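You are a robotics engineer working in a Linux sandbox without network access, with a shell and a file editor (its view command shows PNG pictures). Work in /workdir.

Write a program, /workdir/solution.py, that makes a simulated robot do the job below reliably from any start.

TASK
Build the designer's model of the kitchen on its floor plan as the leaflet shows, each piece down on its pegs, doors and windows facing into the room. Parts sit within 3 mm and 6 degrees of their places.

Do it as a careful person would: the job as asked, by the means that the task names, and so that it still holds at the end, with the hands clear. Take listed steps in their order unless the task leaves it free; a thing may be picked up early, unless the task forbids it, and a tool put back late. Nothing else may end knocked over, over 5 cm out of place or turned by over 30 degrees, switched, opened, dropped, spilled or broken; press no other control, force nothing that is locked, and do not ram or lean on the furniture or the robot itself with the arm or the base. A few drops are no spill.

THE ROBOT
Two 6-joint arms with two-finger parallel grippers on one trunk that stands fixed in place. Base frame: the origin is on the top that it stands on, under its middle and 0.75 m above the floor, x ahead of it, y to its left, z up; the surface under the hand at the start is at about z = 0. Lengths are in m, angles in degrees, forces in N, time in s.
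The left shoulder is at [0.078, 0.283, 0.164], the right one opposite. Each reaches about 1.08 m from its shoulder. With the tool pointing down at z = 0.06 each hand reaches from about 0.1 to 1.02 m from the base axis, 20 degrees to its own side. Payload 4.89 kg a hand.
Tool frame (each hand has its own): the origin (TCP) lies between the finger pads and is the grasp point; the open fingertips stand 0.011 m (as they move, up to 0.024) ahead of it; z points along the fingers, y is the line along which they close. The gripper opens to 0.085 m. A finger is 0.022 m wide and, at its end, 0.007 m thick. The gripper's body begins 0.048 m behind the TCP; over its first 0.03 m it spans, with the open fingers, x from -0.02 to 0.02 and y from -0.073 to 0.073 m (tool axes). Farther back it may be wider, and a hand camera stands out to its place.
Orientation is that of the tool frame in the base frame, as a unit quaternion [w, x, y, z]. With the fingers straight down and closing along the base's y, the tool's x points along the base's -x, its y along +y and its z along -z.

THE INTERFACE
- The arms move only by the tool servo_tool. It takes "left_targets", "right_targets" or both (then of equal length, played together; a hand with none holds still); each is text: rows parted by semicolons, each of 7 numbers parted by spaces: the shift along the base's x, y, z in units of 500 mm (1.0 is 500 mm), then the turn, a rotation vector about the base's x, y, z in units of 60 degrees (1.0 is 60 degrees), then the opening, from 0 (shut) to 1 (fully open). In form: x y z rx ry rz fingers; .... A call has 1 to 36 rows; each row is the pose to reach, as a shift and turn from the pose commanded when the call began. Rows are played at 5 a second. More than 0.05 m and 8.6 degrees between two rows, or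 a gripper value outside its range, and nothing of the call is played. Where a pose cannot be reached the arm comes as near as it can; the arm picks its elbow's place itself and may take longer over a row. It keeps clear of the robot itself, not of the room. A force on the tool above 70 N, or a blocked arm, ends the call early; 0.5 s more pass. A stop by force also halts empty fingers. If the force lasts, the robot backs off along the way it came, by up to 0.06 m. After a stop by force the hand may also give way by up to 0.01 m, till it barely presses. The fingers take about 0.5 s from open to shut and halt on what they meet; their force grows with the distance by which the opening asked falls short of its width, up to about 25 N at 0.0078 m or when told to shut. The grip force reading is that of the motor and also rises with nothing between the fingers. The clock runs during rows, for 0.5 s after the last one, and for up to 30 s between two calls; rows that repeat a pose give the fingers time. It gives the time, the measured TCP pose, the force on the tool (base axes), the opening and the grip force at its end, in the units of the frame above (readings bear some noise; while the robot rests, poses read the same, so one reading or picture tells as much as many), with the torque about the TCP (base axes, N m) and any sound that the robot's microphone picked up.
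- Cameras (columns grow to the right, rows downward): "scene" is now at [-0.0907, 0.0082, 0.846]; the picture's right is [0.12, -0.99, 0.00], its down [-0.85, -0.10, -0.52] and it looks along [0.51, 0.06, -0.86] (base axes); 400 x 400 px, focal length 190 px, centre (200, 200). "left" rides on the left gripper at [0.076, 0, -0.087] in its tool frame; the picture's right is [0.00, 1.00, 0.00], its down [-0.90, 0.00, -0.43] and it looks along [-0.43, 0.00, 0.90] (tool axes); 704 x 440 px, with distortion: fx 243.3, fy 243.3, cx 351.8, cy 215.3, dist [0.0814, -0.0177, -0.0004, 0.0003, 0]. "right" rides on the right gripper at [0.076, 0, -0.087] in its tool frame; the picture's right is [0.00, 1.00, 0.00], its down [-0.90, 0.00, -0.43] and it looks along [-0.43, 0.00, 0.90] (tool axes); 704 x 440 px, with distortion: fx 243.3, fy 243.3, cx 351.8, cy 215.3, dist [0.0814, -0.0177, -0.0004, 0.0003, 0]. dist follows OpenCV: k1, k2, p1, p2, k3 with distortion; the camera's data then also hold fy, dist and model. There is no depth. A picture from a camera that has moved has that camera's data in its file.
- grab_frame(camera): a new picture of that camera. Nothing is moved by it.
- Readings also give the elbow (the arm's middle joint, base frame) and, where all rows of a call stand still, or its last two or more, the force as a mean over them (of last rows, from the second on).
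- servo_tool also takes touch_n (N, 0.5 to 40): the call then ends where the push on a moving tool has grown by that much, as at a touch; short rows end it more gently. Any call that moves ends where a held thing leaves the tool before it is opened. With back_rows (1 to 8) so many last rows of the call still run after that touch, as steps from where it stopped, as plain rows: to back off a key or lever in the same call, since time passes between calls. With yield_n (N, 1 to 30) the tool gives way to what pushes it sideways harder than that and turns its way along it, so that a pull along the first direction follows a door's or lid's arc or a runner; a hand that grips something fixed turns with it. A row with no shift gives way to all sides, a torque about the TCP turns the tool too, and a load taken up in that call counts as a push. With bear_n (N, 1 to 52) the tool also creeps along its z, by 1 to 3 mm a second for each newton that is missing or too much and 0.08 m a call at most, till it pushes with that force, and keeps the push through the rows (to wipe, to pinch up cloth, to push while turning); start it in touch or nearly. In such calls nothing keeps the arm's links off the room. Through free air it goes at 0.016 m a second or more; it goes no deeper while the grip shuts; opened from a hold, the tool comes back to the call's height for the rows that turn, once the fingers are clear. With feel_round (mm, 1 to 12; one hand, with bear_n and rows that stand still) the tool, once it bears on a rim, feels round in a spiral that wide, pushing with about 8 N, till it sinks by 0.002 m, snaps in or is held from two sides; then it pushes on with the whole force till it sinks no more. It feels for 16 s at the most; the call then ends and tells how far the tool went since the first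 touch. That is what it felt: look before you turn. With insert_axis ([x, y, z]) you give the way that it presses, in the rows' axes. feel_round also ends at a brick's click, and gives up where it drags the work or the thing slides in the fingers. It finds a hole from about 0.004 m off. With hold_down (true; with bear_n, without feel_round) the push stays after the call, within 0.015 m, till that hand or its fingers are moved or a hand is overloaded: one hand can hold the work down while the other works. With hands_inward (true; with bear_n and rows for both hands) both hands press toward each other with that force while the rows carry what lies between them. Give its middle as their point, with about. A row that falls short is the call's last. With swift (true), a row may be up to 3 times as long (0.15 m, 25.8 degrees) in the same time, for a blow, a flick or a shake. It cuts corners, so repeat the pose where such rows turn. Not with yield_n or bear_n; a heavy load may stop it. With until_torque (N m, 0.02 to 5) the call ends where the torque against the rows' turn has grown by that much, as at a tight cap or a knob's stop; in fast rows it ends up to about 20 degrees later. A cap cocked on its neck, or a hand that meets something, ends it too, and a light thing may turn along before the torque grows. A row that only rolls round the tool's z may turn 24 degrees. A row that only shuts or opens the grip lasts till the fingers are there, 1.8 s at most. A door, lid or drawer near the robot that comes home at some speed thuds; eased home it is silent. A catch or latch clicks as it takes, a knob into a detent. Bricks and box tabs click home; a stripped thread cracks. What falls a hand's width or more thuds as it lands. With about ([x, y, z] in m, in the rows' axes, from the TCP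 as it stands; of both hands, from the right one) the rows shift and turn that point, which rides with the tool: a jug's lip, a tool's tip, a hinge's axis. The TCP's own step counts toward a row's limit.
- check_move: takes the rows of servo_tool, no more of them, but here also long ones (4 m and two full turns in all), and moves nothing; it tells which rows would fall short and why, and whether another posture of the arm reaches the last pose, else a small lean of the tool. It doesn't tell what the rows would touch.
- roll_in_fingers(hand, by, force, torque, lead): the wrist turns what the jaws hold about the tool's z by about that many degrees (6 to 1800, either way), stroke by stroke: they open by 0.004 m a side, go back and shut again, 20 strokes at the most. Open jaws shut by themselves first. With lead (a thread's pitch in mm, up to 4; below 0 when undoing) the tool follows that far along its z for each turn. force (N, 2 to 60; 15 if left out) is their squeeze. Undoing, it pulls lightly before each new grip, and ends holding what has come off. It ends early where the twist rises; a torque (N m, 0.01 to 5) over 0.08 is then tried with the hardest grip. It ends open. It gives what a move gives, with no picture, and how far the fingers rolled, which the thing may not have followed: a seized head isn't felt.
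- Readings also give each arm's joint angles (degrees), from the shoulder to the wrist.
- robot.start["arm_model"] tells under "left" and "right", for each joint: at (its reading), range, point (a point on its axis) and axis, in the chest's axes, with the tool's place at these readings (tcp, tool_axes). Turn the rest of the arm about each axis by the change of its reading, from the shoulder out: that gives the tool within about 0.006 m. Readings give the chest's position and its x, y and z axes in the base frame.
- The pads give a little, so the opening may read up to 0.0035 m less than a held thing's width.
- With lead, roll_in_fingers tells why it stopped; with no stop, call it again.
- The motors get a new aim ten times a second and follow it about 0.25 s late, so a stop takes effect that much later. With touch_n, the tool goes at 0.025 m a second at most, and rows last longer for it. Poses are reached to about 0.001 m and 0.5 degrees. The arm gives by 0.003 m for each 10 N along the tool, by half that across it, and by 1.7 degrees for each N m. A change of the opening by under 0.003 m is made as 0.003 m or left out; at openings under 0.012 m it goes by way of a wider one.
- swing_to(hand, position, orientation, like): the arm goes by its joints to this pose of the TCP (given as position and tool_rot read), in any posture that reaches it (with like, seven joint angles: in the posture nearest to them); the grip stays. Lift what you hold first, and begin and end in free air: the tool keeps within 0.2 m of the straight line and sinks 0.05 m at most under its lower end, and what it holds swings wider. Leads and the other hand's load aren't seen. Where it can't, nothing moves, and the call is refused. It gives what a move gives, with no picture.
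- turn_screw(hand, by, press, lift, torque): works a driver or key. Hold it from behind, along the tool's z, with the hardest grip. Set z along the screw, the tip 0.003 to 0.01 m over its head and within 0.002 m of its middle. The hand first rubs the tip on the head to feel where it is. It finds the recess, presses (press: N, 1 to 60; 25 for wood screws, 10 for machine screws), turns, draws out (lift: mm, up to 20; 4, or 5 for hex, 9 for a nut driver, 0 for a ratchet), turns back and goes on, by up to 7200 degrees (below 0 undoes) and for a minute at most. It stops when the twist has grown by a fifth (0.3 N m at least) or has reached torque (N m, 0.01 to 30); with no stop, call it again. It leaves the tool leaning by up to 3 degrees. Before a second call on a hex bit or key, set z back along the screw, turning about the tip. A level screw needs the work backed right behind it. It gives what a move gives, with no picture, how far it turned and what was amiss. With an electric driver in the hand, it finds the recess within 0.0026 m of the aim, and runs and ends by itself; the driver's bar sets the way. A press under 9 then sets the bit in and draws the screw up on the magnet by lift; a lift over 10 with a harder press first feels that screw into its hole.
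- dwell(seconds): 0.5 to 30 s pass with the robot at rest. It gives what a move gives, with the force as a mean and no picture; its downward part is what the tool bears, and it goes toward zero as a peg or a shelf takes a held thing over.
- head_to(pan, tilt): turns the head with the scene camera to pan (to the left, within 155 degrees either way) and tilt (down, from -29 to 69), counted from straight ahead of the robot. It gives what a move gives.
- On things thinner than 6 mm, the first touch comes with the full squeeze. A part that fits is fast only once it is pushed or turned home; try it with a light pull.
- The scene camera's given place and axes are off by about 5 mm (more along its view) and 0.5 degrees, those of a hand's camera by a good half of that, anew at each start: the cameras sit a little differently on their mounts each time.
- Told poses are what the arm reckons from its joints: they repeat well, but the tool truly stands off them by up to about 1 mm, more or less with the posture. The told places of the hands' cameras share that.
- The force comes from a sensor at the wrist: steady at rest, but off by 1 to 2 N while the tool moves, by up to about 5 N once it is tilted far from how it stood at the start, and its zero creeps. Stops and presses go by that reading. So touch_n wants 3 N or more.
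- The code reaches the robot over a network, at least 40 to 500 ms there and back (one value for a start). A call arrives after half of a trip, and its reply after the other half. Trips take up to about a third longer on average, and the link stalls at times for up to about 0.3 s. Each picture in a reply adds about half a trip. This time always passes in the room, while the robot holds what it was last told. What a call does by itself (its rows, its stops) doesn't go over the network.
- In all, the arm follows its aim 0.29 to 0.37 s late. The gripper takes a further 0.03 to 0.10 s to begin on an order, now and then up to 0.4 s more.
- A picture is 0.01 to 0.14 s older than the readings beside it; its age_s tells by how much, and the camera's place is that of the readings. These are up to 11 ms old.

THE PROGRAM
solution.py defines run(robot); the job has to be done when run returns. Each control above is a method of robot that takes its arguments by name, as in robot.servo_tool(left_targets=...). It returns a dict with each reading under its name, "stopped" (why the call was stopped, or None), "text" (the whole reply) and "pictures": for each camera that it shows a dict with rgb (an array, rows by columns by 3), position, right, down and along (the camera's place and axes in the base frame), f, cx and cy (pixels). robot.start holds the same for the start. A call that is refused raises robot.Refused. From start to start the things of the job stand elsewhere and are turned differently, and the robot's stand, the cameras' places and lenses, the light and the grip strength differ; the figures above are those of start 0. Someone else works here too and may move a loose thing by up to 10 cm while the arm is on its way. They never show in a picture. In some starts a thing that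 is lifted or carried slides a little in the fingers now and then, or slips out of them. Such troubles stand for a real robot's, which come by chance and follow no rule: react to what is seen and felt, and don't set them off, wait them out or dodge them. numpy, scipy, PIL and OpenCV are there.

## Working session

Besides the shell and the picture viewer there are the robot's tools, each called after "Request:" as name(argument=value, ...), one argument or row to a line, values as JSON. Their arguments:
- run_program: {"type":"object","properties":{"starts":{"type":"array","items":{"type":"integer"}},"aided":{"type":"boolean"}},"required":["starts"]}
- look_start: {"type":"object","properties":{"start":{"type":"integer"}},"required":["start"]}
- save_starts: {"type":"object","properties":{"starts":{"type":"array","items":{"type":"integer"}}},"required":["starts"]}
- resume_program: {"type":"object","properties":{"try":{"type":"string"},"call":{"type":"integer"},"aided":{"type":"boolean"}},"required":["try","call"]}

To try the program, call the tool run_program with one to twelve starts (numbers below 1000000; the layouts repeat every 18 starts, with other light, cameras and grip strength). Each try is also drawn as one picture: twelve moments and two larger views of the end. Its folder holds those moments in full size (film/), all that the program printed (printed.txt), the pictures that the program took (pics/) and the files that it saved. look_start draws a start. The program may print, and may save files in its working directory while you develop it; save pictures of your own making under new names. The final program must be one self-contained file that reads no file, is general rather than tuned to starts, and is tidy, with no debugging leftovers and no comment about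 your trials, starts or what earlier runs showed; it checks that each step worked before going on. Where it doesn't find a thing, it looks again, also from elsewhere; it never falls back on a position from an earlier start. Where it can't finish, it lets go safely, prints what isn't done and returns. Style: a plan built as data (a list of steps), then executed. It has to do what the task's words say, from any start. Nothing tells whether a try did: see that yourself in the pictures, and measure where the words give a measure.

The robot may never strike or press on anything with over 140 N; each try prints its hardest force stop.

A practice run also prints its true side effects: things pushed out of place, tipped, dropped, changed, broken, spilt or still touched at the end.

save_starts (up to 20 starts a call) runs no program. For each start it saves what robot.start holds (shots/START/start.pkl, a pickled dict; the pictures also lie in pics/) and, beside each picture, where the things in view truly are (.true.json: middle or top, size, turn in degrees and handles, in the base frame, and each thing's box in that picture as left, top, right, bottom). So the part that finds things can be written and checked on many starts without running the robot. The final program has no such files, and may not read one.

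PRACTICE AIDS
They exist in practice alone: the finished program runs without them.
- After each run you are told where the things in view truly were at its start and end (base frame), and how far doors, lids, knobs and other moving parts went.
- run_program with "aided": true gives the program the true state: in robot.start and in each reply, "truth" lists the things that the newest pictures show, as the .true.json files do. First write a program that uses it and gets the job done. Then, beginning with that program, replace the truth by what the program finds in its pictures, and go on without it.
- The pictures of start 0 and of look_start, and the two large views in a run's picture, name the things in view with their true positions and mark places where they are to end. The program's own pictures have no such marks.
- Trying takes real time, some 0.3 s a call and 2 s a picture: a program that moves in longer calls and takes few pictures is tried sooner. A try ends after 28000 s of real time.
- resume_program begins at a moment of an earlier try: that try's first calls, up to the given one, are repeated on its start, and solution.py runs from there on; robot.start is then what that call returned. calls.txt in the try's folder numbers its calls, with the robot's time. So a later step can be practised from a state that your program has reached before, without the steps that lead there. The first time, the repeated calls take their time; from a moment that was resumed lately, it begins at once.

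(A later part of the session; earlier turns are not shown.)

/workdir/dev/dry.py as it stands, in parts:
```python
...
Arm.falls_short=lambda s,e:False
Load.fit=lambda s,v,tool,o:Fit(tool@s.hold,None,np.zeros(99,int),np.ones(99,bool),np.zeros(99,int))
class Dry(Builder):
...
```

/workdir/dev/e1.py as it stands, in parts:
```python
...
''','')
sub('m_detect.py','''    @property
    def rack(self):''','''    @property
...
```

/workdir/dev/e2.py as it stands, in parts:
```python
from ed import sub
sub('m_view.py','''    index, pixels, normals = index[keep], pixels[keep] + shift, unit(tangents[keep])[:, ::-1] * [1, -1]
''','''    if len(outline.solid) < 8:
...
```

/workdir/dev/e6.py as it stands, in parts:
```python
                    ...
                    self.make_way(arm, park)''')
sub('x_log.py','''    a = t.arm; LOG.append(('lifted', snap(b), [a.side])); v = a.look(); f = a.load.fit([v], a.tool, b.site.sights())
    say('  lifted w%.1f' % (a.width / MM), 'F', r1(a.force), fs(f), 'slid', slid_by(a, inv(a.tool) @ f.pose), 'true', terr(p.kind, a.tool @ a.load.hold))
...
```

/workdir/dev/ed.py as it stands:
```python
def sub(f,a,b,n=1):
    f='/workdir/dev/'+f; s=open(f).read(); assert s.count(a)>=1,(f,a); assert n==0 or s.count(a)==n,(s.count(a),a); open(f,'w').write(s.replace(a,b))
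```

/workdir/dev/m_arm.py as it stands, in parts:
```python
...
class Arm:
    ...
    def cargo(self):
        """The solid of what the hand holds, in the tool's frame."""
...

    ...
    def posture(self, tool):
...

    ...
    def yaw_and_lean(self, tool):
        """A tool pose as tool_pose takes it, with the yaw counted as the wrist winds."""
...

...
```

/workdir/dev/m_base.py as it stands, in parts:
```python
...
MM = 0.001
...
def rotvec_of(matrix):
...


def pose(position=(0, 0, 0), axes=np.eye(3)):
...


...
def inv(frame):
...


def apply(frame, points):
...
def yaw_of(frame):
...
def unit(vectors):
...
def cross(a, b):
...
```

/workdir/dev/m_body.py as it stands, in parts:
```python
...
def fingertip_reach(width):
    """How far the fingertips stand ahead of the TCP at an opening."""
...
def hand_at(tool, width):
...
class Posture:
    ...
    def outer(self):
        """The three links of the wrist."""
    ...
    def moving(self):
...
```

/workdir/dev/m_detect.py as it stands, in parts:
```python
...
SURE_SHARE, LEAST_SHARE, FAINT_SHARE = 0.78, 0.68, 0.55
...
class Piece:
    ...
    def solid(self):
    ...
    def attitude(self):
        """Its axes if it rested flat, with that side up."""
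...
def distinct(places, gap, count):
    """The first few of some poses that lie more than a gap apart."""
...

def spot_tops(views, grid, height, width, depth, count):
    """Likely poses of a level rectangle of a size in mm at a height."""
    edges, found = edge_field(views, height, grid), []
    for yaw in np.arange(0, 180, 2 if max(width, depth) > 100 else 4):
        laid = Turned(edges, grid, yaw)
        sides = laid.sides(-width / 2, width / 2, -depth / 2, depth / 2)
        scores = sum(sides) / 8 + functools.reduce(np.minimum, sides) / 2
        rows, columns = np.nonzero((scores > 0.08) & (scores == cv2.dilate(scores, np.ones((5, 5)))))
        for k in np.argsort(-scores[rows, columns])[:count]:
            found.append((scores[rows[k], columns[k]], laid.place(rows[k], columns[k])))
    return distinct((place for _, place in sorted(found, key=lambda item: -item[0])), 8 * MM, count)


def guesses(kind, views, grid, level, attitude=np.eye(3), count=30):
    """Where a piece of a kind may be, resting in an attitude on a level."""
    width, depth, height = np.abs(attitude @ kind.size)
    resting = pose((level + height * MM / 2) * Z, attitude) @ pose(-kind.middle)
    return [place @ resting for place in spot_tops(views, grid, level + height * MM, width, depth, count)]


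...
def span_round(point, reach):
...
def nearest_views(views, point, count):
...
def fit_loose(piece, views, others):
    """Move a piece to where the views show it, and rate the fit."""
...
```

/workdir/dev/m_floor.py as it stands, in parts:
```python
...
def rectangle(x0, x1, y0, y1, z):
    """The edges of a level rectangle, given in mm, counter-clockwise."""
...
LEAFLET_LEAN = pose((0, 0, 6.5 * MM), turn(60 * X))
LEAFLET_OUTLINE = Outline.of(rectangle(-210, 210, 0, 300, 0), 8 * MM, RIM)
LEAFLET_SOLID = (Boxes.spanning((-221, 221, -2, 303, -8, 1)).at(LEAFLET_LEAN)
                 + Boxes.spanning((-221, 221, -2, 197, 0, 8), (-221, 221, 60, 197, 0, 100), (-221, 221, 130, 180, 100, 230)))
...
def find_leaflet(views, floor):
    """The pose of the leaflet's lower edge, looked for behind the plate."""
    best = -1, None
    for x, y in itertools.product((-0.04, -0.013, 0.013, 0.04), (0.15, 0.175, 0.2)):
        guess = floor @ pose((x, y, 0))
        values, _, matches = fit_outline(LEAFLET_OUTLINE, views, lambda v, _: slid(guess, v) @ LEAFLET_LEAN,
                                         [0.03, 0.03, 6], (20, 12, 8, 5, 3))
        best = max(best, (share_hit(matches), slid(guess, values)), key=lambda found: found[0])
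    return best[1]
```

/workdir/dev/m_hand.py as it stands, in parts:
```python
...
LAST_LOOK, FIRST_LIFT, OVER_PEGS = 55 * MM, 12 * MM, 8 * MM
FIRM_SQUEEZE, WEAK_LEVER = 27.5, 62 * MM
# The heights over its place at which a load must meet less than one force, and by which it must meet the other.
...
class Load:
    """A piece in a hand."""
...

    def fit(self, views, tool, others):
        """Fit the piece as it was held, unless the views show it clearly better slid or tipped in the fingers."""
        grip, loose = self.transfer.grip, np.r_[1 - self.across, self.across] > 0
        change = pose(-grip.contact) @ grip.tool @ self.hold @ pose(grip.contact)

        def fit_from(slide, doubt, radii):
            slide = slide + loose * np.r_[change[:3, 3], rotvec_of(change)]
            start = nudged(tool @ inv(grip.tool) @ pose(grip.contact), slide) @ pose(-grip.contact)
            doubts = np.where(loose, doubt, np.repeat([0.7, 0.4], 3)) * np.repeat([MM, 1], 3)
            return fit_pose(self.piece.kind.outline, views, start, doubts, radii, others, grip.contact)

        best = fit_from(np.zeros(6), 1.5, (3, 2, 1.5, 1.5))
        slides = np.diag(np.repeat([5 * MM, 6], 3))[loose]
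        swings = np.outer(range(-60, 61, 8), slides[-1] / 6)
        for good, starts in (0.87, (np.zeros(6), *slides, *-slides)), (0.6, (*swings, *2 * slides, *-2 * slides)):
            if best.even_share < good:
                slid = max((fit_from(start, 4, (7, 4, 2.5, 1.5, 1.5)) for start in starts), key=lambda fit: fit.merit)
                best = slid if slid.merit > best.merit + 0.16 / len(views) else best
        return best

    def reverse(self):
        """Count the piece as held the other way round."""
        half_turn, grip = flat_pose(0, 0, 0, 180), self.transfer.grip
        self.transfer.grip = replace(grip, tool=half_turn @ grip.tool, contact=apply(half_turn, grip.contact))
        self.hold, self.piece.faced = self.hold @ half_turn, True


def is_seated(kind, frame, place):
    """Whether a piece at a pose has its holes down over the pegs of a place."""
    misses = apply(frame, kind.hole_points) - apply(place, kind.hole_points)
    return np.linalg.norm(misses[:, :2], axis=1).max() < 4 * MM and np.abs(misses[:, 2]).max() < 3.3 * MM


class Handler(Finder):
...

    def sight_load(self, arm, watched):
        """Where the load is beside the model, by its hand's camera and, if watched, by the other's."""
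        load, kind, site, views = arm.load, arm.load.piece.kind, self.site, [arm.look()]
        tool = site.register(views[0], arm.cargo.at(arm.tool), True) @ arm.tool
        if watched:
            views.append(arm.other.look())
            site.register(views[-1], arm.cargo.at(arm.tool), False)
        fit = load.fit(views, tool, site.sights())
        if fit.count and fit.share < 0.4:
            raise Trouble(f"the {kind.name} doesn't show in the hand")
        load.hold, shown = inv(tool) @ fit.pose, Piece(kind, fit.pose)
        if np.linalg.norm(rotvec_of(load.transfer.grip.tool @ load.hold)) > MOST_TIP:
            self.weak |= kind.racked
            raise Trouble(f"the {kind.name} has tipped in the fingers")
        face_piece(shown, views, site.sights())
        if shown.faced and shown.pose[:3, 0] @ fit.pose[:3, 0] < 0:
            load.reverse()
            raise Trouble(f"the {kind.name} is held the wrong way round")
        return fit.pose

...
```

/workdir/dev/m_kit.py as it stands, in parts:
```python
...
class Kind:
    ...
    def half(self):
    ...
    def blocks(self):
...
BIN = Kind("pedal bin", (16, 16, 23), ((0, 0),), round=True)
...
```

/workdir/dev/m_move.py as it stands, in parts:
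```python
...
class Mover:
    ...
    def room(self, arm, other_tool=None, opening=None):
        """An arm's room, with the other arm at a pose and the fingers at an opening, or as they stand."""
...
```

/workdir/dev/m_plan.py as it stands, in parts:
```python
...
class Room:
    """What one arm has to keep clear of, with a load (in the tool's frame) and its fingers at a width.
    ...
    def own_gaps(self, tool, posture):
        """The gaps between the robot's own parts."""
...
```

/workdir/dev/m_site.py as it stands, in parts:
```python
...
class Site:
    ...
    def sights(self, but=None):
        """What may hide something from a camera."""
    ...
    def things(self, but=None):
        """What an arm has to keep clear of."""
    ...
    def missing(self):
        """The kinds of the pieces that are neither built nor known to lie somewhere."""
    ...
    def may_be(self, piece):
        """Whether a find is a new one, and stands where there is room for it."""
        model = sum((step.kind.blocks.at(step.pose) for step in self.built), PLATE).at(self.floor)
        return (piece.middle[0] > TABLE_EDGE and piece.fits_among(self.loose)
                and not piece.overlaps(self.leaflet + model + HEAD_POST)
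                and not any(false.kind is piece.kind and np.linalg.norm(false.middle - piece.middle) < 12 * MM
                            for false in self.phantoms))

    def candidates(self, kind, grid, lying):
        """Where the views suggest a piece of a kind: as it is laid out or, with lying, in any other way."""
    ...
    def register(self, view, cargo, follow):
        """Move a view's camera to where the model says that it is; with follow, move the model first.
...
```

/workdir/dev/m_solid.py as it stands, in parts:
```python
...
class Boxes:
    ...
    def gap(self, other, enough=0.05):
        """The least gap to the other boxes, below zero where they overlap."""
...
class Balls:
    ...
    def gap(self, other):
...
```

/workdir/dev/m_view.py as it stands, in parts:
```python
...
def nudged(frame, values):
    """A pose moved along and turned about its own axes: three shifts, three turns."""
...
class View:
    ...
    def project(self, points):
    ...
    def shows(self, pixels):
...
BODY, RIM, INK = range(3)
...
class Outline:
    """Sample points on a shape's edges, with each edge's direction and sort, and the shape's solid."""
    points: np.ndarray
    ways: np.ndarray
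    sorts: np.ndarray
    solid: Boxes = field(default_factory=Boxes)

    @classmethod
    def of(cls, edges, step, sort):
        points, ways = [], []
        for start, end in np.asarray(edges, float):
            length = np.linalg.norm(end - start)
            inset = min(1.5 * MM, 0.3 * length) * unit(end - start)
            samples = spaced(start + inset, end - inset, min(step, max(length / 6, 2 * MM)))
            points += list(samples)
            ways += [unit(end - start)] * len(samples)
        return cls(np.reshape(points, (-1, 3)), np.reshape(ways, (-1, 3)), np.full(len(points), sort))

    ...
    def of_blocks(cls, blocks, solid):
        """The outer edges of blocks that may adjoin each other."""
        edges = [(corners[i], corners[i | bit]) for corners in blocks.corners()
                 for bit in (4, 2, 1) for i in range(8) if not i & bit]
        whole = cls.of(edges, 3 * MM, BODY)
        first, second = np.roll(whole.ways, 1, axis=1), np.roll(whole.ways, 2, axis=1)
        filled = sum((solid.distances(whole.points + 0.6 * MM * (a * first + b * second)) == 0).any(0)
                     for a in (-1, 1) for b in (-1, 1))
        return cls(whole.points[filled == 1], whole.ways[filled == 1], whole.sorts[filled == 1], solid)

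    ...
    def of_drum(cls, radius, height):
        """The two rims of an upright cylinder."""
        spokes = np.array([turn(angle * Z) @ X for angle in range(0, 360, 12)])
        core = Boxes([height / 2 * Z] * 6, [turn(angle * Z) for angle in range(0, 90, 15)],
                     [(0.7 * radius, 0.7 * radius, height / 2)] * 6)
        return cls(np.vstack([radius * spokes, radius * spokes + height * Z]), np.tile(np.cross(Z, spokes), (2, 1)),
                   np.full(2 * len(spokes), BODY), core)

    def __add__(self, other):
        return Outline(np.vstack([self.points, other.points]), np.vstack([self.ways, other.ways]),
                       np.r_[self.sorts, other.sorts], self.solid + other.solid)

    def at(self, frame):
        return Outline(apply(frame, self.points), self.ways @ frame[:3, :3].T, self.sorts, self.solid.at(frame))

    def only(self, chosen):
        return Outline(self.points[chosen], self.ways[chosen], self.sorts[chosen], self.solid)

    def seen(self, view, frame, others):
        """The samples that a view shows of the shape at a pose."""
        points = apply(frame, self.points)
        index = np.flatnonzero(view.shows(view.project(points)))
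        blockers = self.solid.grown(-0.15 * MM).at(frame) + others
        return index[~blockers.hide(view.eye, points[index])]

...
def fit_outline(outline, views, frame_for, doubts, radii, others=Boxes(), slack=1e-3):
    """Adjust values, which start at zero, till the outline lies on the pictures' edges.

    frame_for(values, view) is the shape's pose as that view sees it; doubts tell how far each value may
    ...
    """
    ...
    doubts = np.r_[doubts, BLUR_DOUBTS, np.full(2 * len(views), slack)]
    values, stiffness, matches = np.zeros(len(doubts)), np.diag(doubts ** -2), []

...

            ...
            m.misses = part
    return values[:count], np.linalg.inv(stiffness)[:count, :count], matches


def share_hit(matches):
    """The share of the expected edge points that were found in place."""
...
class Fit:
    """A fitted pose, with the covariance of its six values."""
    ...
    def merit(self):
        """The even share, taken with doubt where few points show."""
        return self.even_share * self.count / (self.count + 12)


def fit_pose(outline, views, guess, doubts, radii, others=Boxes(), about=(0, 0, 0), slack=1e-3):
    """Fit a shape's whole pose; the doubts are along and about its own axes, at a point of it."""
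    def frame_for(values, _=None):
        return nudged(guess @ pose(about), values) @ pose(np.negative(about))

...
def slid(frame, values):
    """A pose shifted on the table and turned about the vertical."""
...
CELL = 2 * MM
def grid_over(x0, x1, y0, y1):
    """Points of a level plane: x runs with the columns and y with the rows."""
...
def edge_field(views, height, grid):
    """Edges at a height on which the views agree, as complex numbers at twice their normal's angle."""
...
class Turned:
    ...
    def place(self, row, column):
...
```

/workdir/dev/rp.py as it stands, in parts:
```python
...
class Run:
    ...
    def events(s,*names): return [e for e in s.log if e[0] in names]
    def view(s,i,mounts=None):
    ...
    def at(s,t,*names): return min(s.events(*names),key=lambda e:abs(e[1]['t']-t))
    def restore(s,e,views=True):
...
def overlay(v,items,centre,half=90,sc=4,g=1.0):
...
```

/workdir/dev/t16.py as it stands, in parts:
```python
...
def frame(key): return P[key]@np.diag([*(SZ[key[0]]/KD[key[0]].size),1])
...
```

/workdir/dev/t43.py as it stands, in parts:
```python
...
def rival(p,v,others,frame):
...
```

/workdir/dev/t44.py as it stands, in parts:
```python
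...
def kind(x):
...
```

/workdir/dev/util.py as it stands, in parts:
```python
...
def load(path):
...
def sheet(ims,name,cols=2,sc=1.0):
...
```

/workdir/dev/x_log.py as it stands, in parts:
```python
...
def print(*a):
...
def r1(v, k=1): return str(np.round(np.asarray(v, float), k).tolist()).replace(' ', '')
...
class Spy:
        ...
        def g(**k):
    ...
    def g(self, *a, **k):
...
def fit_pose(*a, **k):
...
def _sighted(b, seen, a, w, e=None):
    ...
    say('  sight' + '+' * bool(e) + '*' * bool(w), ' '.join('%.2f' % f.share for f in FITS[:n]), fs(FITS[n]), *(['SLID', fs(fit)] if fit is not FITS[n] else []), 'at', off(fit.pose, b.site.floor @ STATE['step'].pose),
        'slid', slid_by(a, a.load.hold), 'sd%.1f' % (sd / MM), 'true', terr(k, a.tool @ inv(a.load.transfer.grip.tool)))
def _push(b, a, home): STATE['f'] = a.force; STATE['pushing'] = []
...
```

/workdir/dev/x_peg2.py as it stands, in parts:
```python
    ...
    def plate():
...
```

```bash
cd /workdir; export OMP_NUM_THREADS=1 OPENBLAS_NUM_THREADS=1; cat > dev/w5.py <<'E'
from rp import *
R=Run('037_start108')
for t in 1669,1742:
    e=R.at(t,'detect'); b=R.restore(e); s=b.site; print(e[1]['views'])
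    grid=grid_over(*span_round(s.lost[0].middle,0.22)); true=np.array([0.39,0.187,0.032])
    G=guesses(BIN,s.views,grid,0.022); print([int(np.linalg.norm(g[:2,3]-true[:2])/MM) for g in G])
    C=s.candidates(BIN,grid,True); print(len(C),sorted(int(np.linalg.norm(p.middle-true)/MM) for p in C)[:10])
    for dy in 0,-0.002:
        p=Piece(BIN,pose((0.39,0.187+dy,0.022)),level=False,tumbled=True); fit_loose(p,s.views,s.sights()); print(p.share,p.middle,s.may_be(p),p.pose[2,:3])
E
python dev/w5.py
```

```text
[204, 205]
[185, 137, 169, 143, 159, 124, 65, 163, 270, 159, 39, 54, 87, 188, 49, 1, 21, 234, 167, 278, 198, 35, 237, 12, 133, 292, 61, 139, 154, 37]
113 [7, 9, 9, 9, 9, 9, 9, 9, 9, 10]
0.8477825215648688 [0.39104189 0.18622088 0.03156652] True [-0.00411669 -0.00716793  0.99996584]
0.8477825215648688 [0.39104629 0.18619739 0.03156492] True [-0.00376189 -0.00741544  0.99996543]
[204, 205, 206, 207, 208, 209, 210, 211]
[186, 2, 163, 144, 158, 93, 119, 142, 126, 205, 80, 226, 143, 107, 197, 196, 232, 169, 10, 136, 154, 168, 177]
109 [2, 3, 3, 9, 9, 9, 9, 9, 9, 9]
0.8335017730106915 [0.39081045 0.18631365 0.03146528] True [-0.0101809  -0.00859636  0.99991122]
0.8536576799336885 [0.39080818 0.18637363 0.03147205] True [-0.00971748 -0.00378514  0.99994562]
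```

```bash
cd /workdir; export OMP_NUM_THREADS=1 OPENBLAS_NUM_THREADS=1; cat > dev/w6.py <<'E'
from rp import *
R=Run('037_start120'); b=R.restore(R.events('plan')[0],False); V=[R.view(i) for i in range(23)]; L=find_leaflet(V[:20],b.site.floor); print(L[:2,3],yaw_of(L))
ims=[]
pts=apply(L@LEAFLET_LEAN,Outline.of(rectangle(-210,210,0,300,0),3*MM,RIM).points)
for corner in (0.21,0,0),(-0.21,0,0),(0.21,0.3,0),(-0.21,0.3,0):
    c=apply(L@LEAFLET_LEAN,corner)
    for v in nearest_views(V,c,2):
        ims.append(overlay(v,[(pts,(255,0,0))],c,45,4))
sheet(ims,'/workdir/o.png',4,1.0)
E
python dev/w6.py
```

```text
[0.52045219 0.04012636] -90.1962672521231
```

View /workdir/o.png

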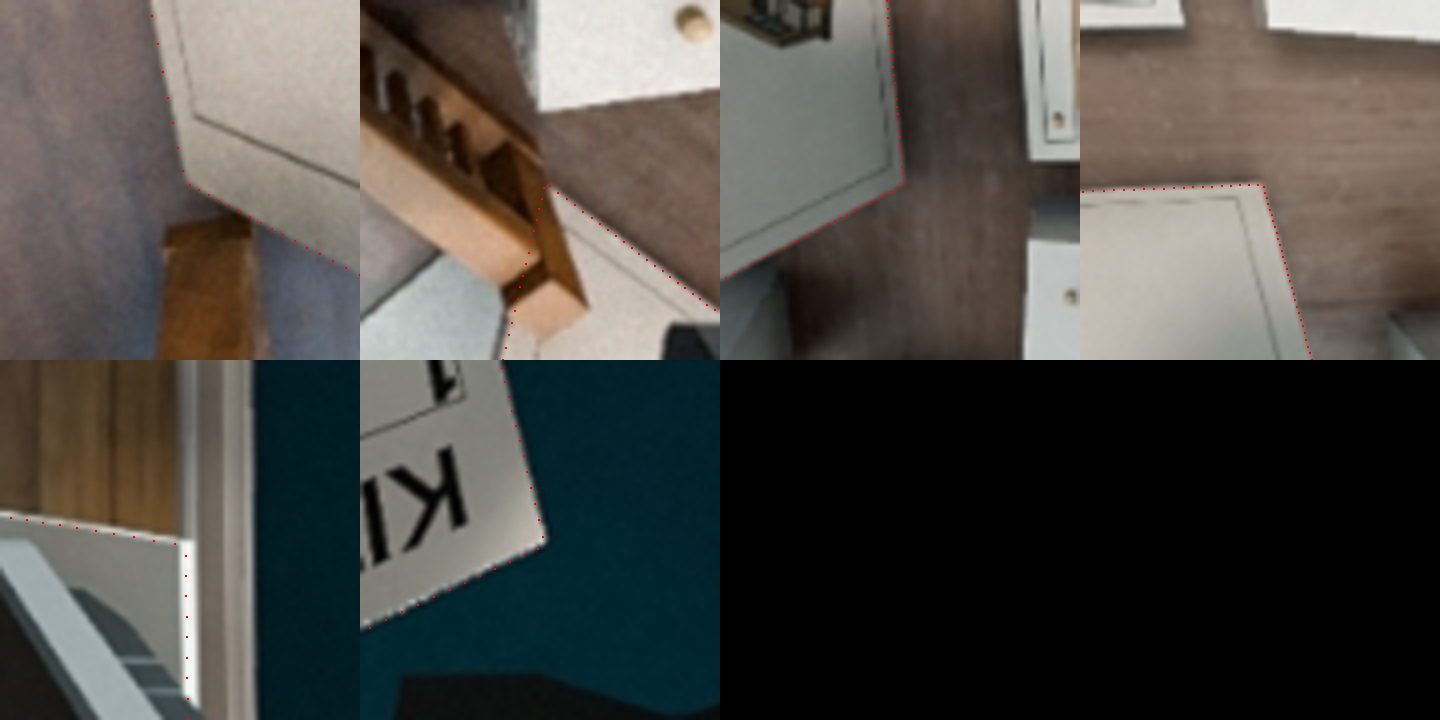

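```bash
cd /workdir/dev; export OMP_NUM_THREADS=1 OPENBLAS_NUM_THREADS=1; sed -i 's/-221, 221/-211, 211/g' m_floor.py; python - <<'E'
from ed import sub
sub('m_floor.py','''    """The pose of the leaflet's lower edge, looked for behind the plate."""
    best = -1, None
    for x, y in itertools.product((-0.04, -0.013, 0.013, 0.04), (0.15, 0.175, 0.2)):
        guess = floor @ pose((x, y, 0))
        values, _, matches = fit_outline(LEAFLET_OUTLINE, views, lambda v, _: slid(guess, v) @ LEAFLET_LEAN,
                                         [0.03, 0.03, 6], (20, 12, 8, 5, 3))
        best = max(best, (share_hit(matches), slid(guess, values)), key=lambda found: found[0])
    return best[1]''','''    """The pose of the leaflet's lower edge, looked for behind the plate; its printed frame may pass for its rim at first."""
    def best_of(guesses, radii):
        found = []
        for guess in guesses:
            values, _, matches = fit_outline(LEAFLET_OUTLINE, views, lambda v, _: slid(guess, v) @ LEAFLET_LEAN,
                                             [0.03, 0.03, 6], radii)
            found.append((share_hit(matches), slid(guess, values)))
        return max(found, key=lambda item: item[0])[1]

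    rough = best_of([floor @ pose((x, y, 0)) for x in (-0.04, -0.013, 0.013, 0.04) for y in (0.15, 0.175, 0.2)],
                    (20, 12, 8, 5, 3))
    return best_of([rough @ pose(x * X) for x in (-0.011, 0, 0.011)], (3, 2))''')
# drum limbs
sub('m_view.py','''    """Sample points on a shape's edges, with each edge's direction and sort, and the shape's solid."""
    points: np.ndarray
    ways: np.ndarray
    sorts: np.ndarray
    solid''','''    """Sample points on a shape's edges, with each edge's direction and sort, and the shape's solid."""
    points: np.ndarray
    ways: np.ndarray
    sorts: np.ndarray
    bulges: np.ndarray       # on a round side its normal, for it shows as an edge only to a grazing look
    solid''')
sub('m_view.py','''        return cls(np.reshape(points, (-1, 3)), np.reshape(ways, (-1, 3)), np.full(len(points), sort))''',
'''        return cls(np.reshape(points, (-1, 3)), np.reshape(ways, (-1, 3)), np.full(len(points), sort),
                   np.zeros((len(points), 3)))''')
sub('m_view.py','''        return cls(whole.points[filled == 1], whole.ways[filled == 1], whole.sorts[filled == 1], solid)''',
'''        return cls(*(column[filled == 1] for column in whole.columns), solid)''')
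sub('m_view.py','''        """The two rims of an upright cylinder."""''','''        """The two rims and the side of an upright cylinder."""''')
sub('m_view.py','''        return cls(np.vstack([radius * spokes, radius * spokes + height * Z]), np.tile(np.cross(Z, spokes), (2, 1)),
                   np.full(2 * len(spokes), BODY), core)

    def __add__(self, other):
        return Outline(np.vstack([self.points, other.points]), np.vstack([self.ways, other.ways]),
                       np.r_[self.sorts, other.sorts], self.solid + other.solid)

    def at(self, frame):
        return Outline(apply(frame, self.points), self.ways @ frame[:3, :3].T, self.sorts, self.solid.at(frame))

    def only(self, chosen):
        return Outline(self.points[chosen], self.ways[chosen], self.sorts[chosen], self.solid)
''','''        rim = cls(radius * spokes, np.cross(Z, spokes), np.full(len(spokes), BODY), 0 * spokes)
        side = replace(rim, ways=0 * spokes + Z, bulges=spokes)
        return sum((side.at(pose(part * height * Z)) for part in np.linspace(0.1, 0.9, 7)),
                   replace(rim, solid=core) + rim.at(pose(height * Z)))

    @property
    def columns(self):
        return self.points, self.ways, self.sorts, self.bulges

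    def __add__(self, other):
        return Outline(*map(np.concatenate, zip(self.columns, other.columns)), self.solid + other.solid)

    def at(self, frame):
        axes = frame[:3, :3].T
        return Outline(apply(frame, self.points), self.ways @ axes, self.sorts, self.bulges @ axes, self.solid.at(frame))
''')
sub('m_view.py','''        index = np.flatnonzero(view.shows(view.project(points)))
        blockers''','''        across = unit(np.cross(self.points - apply(inv(frame), view.eye), self.ways))
        grazed = np.linalg.norm(np.cross(across, self.bulges), axis=1) < np.sin(np.radians(6))
        index = np.flatnonzero(view.shows(view.project(points)) & grazed)
        blockers''')
sub('m_view.py','''        return self.even_share * self.count / (self.count + 12)
''','''        return self.even_share * self.count / (self.count + 12)

    @property
    def odds(self):
        """How much the points speak for this pose rather than for chance, as a logarithm."""
        return np.where(self.hits, 0.7, -1.7).sum()
''')
# discs
sub('m_detect.py','''        scores = sum(sides) / 8 + functools.reduce(np.minimum, sides) / 2
        rows, columns = np.nonzero((scores > 0.08) & (scores == cv2.dilate(scores, np.ones((5, 5)))))
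        for k in np.argsort(-scores[rows, columns])[:count]:
            found.append((scores[rows[k], columns[k]], laid.place(rows[k], columns[k])))
    return distinct((place for _, place in sorted(found, key=lambda item: -item[0])), 8 * MM, count)
''','''        scores = sum(sides) / 8 + functools.reduce(np.minimum, sides) / 2
        found += [(scores[cell], laid.place(*cell)) for cell in peaks(scores)[:count]]
    return distinct((place for _, place in sorted(found, key=lambda item: -item[0])), 8 * MM, count)


def spot_discs(views, grid, height, radius, count):
    """Likely poses of a level disc at a height."""
    edges = edge_field(views, height, grid)
    scores = np.mean([ndimage.shift((edges / spoke ** 2).real, np.multiply((spoke.imag, spoke.real), radius / CELL), order=1)
                      for spoke in np.exp(1j * np.radians(range(0, 360, 20)))], axis=0)
    return [pose((*grid[cell], 0)) for cell in peaks(scores)[:count]]
''')
sub('m_detect.py','''def spot_tops(''','''def peaks(scores):
    """The cells that score better than all near them, the best first."""
    cells = zip(*np.nonzero((scores > 0.08) & (scores == cv2.dilate(scores, np.ones((5, 5))))))
    return sorted(cells, key=lambda cell: -scores[cell])


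def spot_tops(''')
sub('m_detect.py','''    return [place @ resting for place in spot_tops(views, grid, level + height * MM, width, depth, count)]''',
'''    if kind.round and abs(attitude[2, 2]) > 0.5:
        return [place @ resting for place in spot_discs(views, grid, level + height * MM, kind.half[0], count)]
    return [place @ resting for place in spot_tops(views, grid, level + height * MM, width, depth, count)]''')
E
grep -n "\.only(\|covariance\|may_be\|phantoms\|Outline(" m_*.py
```

```text
m_detect.py:147:def choose_pieces(candidates, wanted, views, known, may_be):
m_detect.py:153:        candidates = [piece for piece in candidates if piece.share > 0.4 and may_be(piece)]
m_find.py:108:            site.phantoms.append(piece)
m_find.py:139:        site.lost, site.doubtful, site.phantoms, site.searched = [], [], [], True
m_hand.py:125:                site.phantoms += [replace(piece)] if arm.width < 2 * MM else []
m_site.py:27:        self.phantoms = []       # finds that a closer look proved false
m_site.py:61:    def may_be(self, piece):
m_site.py:67:                            for false in self.phantoms))
m_site.py:79:            pieces = [p for p in pieces if self.may_be(p) and (level > RACK_TOP) == self.on_plate(p.middle)]
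m_site.py:83:                found += filter(self.may_be, [*self.perches(piece), *self.leanings(piece)])
m_site.py:110:        chosen, self.doubtful = choose_pieces(candidates, wanted, self.views, self.sights(), self.may_be)
m_site.py:124:            find.share *= self.may_be(find)
m_site.py:136:            if piece.share > FAINT_SHARE and piece.kind in self.missing() and self.may_be(piece):
m_view.py:144:        return Outline(*map(np.concatenate, zip(self.columns, other.columns)), self.solid + other.solid)
m_view.py:148:        return Outline(apply(frame, self.points), self.ways @ axes, self.sorts, self.bulges @ axes, self.solid.at(frame))
m_view.py:208:    of the successive rounds.  Returns the values, their covariance and the last round's matches.
m_view.py:248:    """A fitted pose, with the covariance of its six values."""
m_view.py:250:    covariance: np.ndarray
m_view.py:285:    values, covariance, matches = fit_outline(outline, views, frame_for, doubts, radii, others, slack)
m_view.py:287:    return Fit(frame_for(values), covariance, index, np.array([hit for m in matches for hit in m.hits], bool),
```

```bash
cd /workdir/dev; export OMP_NUM_THREADS=1 OPENBLAS_NUM_THREADS=1; python - <<'E'
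from ed import sub
import re
sub('m_view.py','Returns the values, their covariance and the last round\'s matches.','Returns the values and the last round\'s matches.')
sub('m_view.py','''    values, stiffness, matches = np.zeros(len(doubts)), np.diag(doubts ** -2), []''','''    values, matches = np.zeros(len(doubts)), []''')
sub('m_view.py','''    return values[:count], np.linalg.inv(stiffness)[:count, :count], matches''','''    return values[:count], matches''')
sub('m_view.py','''    """A fitted pose, with the covariance of its six values."""
    pose: np.ndarray
    covariance: np.ndarray
''','''    """A fitted pose, and how the pictures bear it out."""
    pose: np.ndarray
''')
sub('m_view.py','values, covariance, matches = fit','values, matches = fit')
sub('m_view.py','Fit(frame_for(values), covariance, index,','Fit(frame_for(values), index,')
s=open('m_floor.py').read().replace('values, _, matches = fit_outline','values, matches = fit_outline').replace('\n                                             [0.03, 0.03, 6]','\n                                          [0.03, 0.03, 6]'); open('m_floor.py','w').write(s)
sub('dry.py','Fit(tool@s.hold,None,','Fit(tool@s.hold,')
s=open('x_log.py').read(); s=re.sub(r"    sd = max.*\n","",s).replace(" 'sd%.1f' % (sd / MM),",""); open('x_log.py','w').write(s)
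sub('m_site.py','''                and not any(false.kind is piece.kind and np.linalg.norm(false.middle - piece.middle) < 12 * MM
                            for false in self.phantoms))
''','''                and not any(false.up @ piece.up for false in self.phantoms_near(piece, 4 * MM)))

    def phantoms_near(self, piece, reach):
        return [false for false in self.phantoms if false.kind is piece.kind and np.linalg.norm(false.middle - piece.middle) < reach]
''')
sub('m_site.py','''            if piece.share > FAINT_SHARE and piece.kind in self.missing() and self.may_be(piece):''',
'''            if (piece.share > FAINT_SHARE and piece.kind in self.missing() and self.may_be(piece)
                    and not self.phantoms_near(piece, 12 * MM)):''')
s=open('m_hand.py').read()
a=s.index('    def fit(self, views, tool, others):'); b=s.index('def is_seated')
s=s[:a]+'''    def fit(self, views, tool, others):
        """Fit the piece as it was held, unless the views show it clearly better slid or tipped in the fingers."""
        kind, grip, loose = self.piece.kind, self.transfer.grip, np.r_[1 - self.across, self.across] > 0
        gripped, pads = tool @ inv(grip.tool) @ pose(grip.contact), hand_at(tool, grip.width)[:2]
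        change = pose(-grip.contact) @ grip.tool @ self.hold @ pose(grip.contact)

        def fit_from(slide, doubt, radii):
            start = nudged(gripped, loose * slide) @ pose(-grip.contact)
            doubts = np.where(loose, doubt, np.repeat([0.7, 0.4], 3)) * np.repeat([MM, 1], 3)
            return fit_pose(kind.outline, views, start, doubts, radii, others, grip.contact)

        held = np.r_[change[:3, 3], rotvec_of(change)]
        steps = np.diag(np.repeat([5 * MM, 6], 3))[loose]
        sags = np.outer(np.arange(0, 31, 5) * MM, np.r_[-gripped[2, :3], 0, 0, 0])
        swings = np.outer(range(-60, 61, 8), steps[-1] / 6)
        best = fit_from(held, 1.5, (3, 2, 1.5, 1.5))
        for good, starts in ((0.87, (held, *held + steps, *held - steps, *sags)),
                             (0.66, (*swings, *swings + sags[2], *2 * steps, *-2 * steps))):
            if best.even_share < good:
                rivals = [fit_from(start, 4, (7, 4, 2.5, 1.5, 1.5)) for start in starts]
                rivals = [rival for rival in rivals if rival.merit > best.merit + 0.16 / len(views)
                          and rival.odds > best.odds + CLEAR_ODDS and pads.gap(kind.blocks.at(rival.pose)) < MM]
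                best = max(rivals, key=lambda rival: rival.merit, default=best)
        return best


'''+s[b:]
s=s.replace('FIRM_SQUEEZE, WEAK_LEVER = 27.5, 62 * MM','FIRM_SQUEEZE, WEAK_LEVER, CLEAR_ODDS = 27.5, 62 * MM, 12')
open('m_hand.py','w').write(s)
E
cat > w7.py <<'E'
"""benchmark of Load.fit: the prior hold is raised by d mm from the hold with which the piece was seated"""
from rp import *
rng=np.random.default_rng(0); tally=collections.defaultdict(lambda:[0,0])
for name in sys.argv[1:]:
    R=Run(name); log=[e for e in R.log if e[0]!='pic']
    leaf=LEAFLET_SOLID.at(find_leaflet([R.view(i) for i in range(20)],R.events('plan')[0][1]['floor']))
    groups=[]
    for e in log:
        if e[0]=='lifted': groups.append([])
        elif groups and e[0] in('sight_load','push','stands'): groups[-1].append(e)
    for g in groups:
        S=[e for e in g if e[0]=='sight_load']
        if not any(e[0]=='stands' for e in g) or len(S)<3: continue
        side=S[0][2][0]; final=S[-1][1]['arms'][side]['load']['hold']
        for j in (0,len(S)-2):
            e=S[j]; b=R.restore(e,False); b.site.leaflet=leaf; a=b.by[side]; k=a.load.piece.kind
            true=S[j+1][1]['arms'][side]['load']['hold']
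            if np.linalg.norm(apply(true,k.hole_points)-apply(final,k.hole_points),axis=1).max()>2.5*MM: continue
            n=2 if R.pics[e[1]['pic']+1][1]!=side else 1
            V=[R.view(e[1]['pic']+i) for i in range(n)]
            try:
                tool=b.site.register(V[0],a.cargo.at(a.tool),True)@a.tool
                if n>1: b.site.register(V[1],a.cargo.at(a.tool),False)
            except Trouble: continue
            gr=a.load.transfer.grip; depth=2*k.half[2]-apply(gr.tool,fingertip_reach(gr.width)*Z)[2]; already=-(gr.tool@true)[2,3]
            for d in [0,rng.uniform(3*MM,max(min(depth-already-MM,11*MM),3*MM))]+([rng.uniform(11*MM,depth-already-3*MM)] if depth-already>16*MM and j==0 else []):
                a.load.hold=true@pose(d*Z); a.load.transfer.grip=replace(gr,tool=pose(-d*Z)@gr.tool,contact=gr.contact-d*Z)
                f=a.load.fit(V,tool,b.site.sights()); err=np.linalg.norm(apply(f.pose,k.hole_points)-apply(tool@true,k.hole_points),axis=1).max()
                key=(j==0,0 if d==0 else 1 if d<11*MM else 2); tally[key][0]+=1; tally[key][1]+=err>3*MM
                if err>3*MM and j==0 or err>3*MM and d==0: print(name,e[1]['t'],k.name,'first' if j==0 else 'last','d',r1(d/MM,0),'err',r1((f.pose[:3,3]-(tool@true)[:3,3])/MM,0),r1([f.share,f.even_share,f.count],2),flush=True)
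print(sorted((k,[int(x) for x in v]) for k,v in tally.items()))
E
cd ..; time (python dev/w7.py 037_start111 037_start119 > /tmp/a.txt 2>&1 & python dev/w7.py 037_start116 033_start40 > /tmp/b.txt 2>&1; wait); cat /tmp/a.txt /tmp/b.txt
```

```text
037_start111 1423.6 sink unit first d 8.0 err [0.0, 1.0, 8.0] [0.68, 0.76, 139.0]
037_start119 737.3 pantry first d 4.0 err [0.0, -0.0, 5.0] [0.96, 0.96, 100.0]
037_start119 2619.1 window wall first d 5.0 err [-3.0, 0.0, 3.0] [0.89, 0.82, 53.0]
[((False, 0), [40, 0]), ((False, 1), [40, 2]), ((True, 0), [37, 0]), ((True, 1), [37, 3]), ((True, 2), [30, 0])]
033_start40 834.3 pantry first d 6.0 err [-0.0, 2.0, 6.0] [0.81, 0.76, 94.0]
[((False, 0), [36, 0]), ((False, 1), [36, 1]), ((True, 0), [35, 0]), ((True, 1), [35, 1]), ((True, 2), [25, 0])]
real	2m57.847s
user	5m31.419s
sys	0m9.393s
```

```bash
cd /workdir; export OMP_NUM_THREADS=1 OPENBLAS_NUM_THREADS=1; cat > dev/w8.py <<'E'
from rp import *
R=Run(sys.argv[1])
for t in sys.argv[2:]:
    e=R.at(float(t),'mend'); b=R.restore(e,False); print('t',e[1]['t'])
    for a in b.arms:
        y,l=a.yaw_and_lean(a.tool); P=a.posture(a.tool); room=Room(a,b.site.things(),None,a.cargo,a.width)
        print('  ',a.side,r1(a.tool[:3,3],3),r1(y,0),r1(l,0),'twist',r1(P.twist,0),'slack',r1(P.slack,3),'F',r1(a.force),'J',a.reading[a.side+'_joint angles'],'own',r1(np.array(list(room.own_gaps(a.tool,P)))/MM,0),'links',r1(P.moving.gap(room.things)/MM,0))
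E
python dev/w8.py 037_start111 215 229 1565 1608 1645 1677 1709 1742 1776; awk '$2>214 && $2<240' runs/037_start111/calls.txt | tr '\n' ';'; python dev/v2.py 037_start111 1519 0
```

```text
t 214.8
   right [0.451, -0.046, 0.092] -88.0 [-0.0, 0.0, 0.0] twist -117.0 slack 0.236 F [-1.6, -3.7, 0.0] J [29.6, 15.7, 0.0, 111.8, 127.1, 90.4, 117.2] own [239.0, 253.0, 139.0, 103.0, 87.0, 22.0] links 72.0
   left [0.306, 0.029, 0.119] 78.0 [-0.0, -26.0, 0.0] twist 126.0 slack 0.155 F [0.9, -0.8, 0.0] J [51.3, 3.2, 0.0, 132.5, 152.4, 109.7, 126.2] own [163.0, 170.0, 87.0, 103.0, 139.0, 22.0] links 30.0
t 228.9
   right [0.277, -0.225, 0.069] -0.0 [-0.0, -0.0, 0.0] twist -15.0 slack 0.103 F [-2.7, -1.8, 26.4] J [14.9, -19.1, 0.0, 149.8, 130.9, 90.2, 15.1] own [58.0, 67.0, 79.0, 364.0, 547.0, 50.0] links 72.0
   left [0.441, 0.42, 0.319] 0.0 [0.0, -0.0, 0.0] twist -21.0 slack 0.237 F [-0.1, -0.3, 0.2] J [-20.6, -18.6, 0.0, 109.4, 90.8, 90.1, -20.6] own [235.0, 256.0, 257.0, 364.0, 393.0, 50.0] links 69.0
t 1564.8
   right [0.182, 0.313, 0.05] -100.0 [0.0, -0.0, 0.0] twist -170.0 slack 0.174 F [1.0, 0.9, 0.1] J [70.2, 42.2, 0.0, 76.3, 118.6, 90.1, 169.8] own [250.0, 271.0, 4.0, 37.0, 135.0, 50.0] links 28.0
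   left [0.44, 0.2, 0.43] -0.0 [-0.0, 0.0, 0.0] twist 12.0 slack 0.217 F [1.0, 0.2, 0.2] J [12.2, -8.7, 0.0, 85.8, 77.0, 89.9, 11.9] own [246.0, 273.0, 135.0, 37.0, 4.0, 50.0] links 72.0
t 1607.5
   right [0.183, 0.312, 0.05] 81.0 [-0.0, -0.0, 0.0] twist 10.0 slack 0.173 F [1.0, 0.6, 0.3] J [70.1, 42.3, 0.0, 76.1, 118.3, 90.1, -10.4] own [250.0, 271.0, 5.0, 38.0, 134.0, 50.0] links 28.0
   left [0.44, 0.2, 0.43] -0.0 [-0.0, 0.0, 0.0] twist 12.0 slack 0.217 F [1.0, 0.2, 0.2] J [12.2, -8.7, 0.0, 85.8, 77.0, 89.9, 11.9] own [246.0, 273.0, 134.0, 38.0, 5.0, 50.0] links 72.0
t 1645.2
   right [0.182, 0.307, 0.052] 81.0 [-12.0, 2.0, 0.0] twist 10.0 slack 0.124 F [0.2, -0.1, 0.3] J [70.7, 47.3, 0.0, 64.1, 99.7, 92.0, -9.6] own [250.0, 269.0, 8.0, 29.0, 117.0, 50.0] links 10.0
   left [0.44, 0.2, 0.43] -0.0 [-0.0, 0.0, 0.0] twist 12.0 slack 0.217 F [1.0, 0.2, 0.2] J [12.2, -8.7, 0.0, 85.8, 77.0, 89.9, 11.9] own [246.0, 273.0, 117.0, 45.0, 10.0, 50.0] links 72.0
t 1677.3
   right [0.181, 0.284, 0.063] 81.0 [-12.0, 2.0, 0.0] twist 10.0 slack 0.144 F [0.2, -0.4, 0.0] J [70.2, 43.7, 0.0, 69.0, 101.0, 92.2, -10.1] own [249.0, 270.0, 4.0, 45.0, 114.0, 50.0] links 23.0
   left [0.44, 0.2, 0.43] -0.0 [-0.0, 0.0, 0.0] twist 12.0 slack 0.217 F [1.0, 0.2, 0.2] J [12.2, -8.7, 0.0, 85.8, 77.0, 89.9, 11.9] own [246.0, 273.0, 114.0, 45.0, 4.0, 50.0] links 72.0
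t 1709.1
   right [0.182, 0.284, 0.063] 81.0 [-12.0, 2.0, 0.0] twist 10.0 slack 0.144 F [0.4, -0.6, 0.0] J [70.1, 43.5, 0.0, 69.2, 101.1, 92.2, -10.2] own [249.0, 270.0, 4.0, 46.0, 113.0, 50.0] links 23.0
   left [0.44, 0.2, 0.43] -0.0 [-0.0, 0.0, 0.0] twist 12.0 slack 0.217 F [1.0, 0.2, 0.2] J [12.2, -8.7, 0.0, 85.8, 77.0, 89.9, 11.9] own [246.0, 273.0, 113.0, 46.0, 4.0, 50.0] links 72.0
t 1741.6
   right [0.181, 0.282, 0.065] 81.0 [-12.0, 2.0, 0.0] twist 10.0 slack 0.146 F [0.6, -0.1, -0.2] J [70.1, 43.2, 0.0, 69.7, 101.2, 92.2, -10.2] own [249.0, 270.0, 4.0, 45.0, 113.0, 50.0] links 24.0
   left [0.44, 0.2, 0.43] -0.0 [-0.0, 0.0, 0.0] twist 12.0 slack 0.217 F [1.0, 0.2, 0.2] J [12.2, -8.7, 0.0, 85.8, 77.0, 89.9, 11.9] own [246.0, 273.0, 113.0, 45.0, 4.0, 50.0] links 72.0
t 1776.2
   right [0.184, 0.323, 0.052] 81.0 [12.0, -2.0, 0.0] twist 11.0 slack 0.217 F [0.1, 0.9, 0.4] J [69.5, 39.5, 0.0, 85.5, 137.0, 87.9, -10.8] own [253.0, 273.0, 2.0, 32.0, 160.0, 50.0] links 39.0
   left [0.44, 0.2, 0.43] -0.0 [-0.0, 0.0, 0.0] twist 12.0 slack 0.217 F [1.0, 0.2, 0.2] J [12.2, -8.7, 0.0, 85.8, 77.0, 89.9, 11.9] own [246.0, 273.0, 160.0, 32.0, 2.0, 50.0] links 72.0
64 214.8 s servo_tool;65 214.9 s grab_frame;66 217.7 s servo_tool;67 221.7 s servo_tool;68 227.2 s servo_tool;69 228.9 s servo_tool;70 230.1 s servo_tool;71 231.2 s servo_tool;72 231.2 s grab_frame;73 233.2 s servo_tool;74 234.7 s servo_tool;75 236.4 s servo_tool;76 238.3 s servo_tool;77 239.4 s servo_tool;island top [-316.0, -144.0, 5.0] -103.9 [-0.0, 0.0, 1.0]
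   right w55 o65 contact [0.0, 40.0, 6.0] yaw/lean -100.0 [-0.0, -0.0, 0.0] merit 0.10 goal [0.3, 0.08, 0.06] own [250.0, 271.0, 4.0, 28.0, 148.0, 50.0]
16.98982524871826
```

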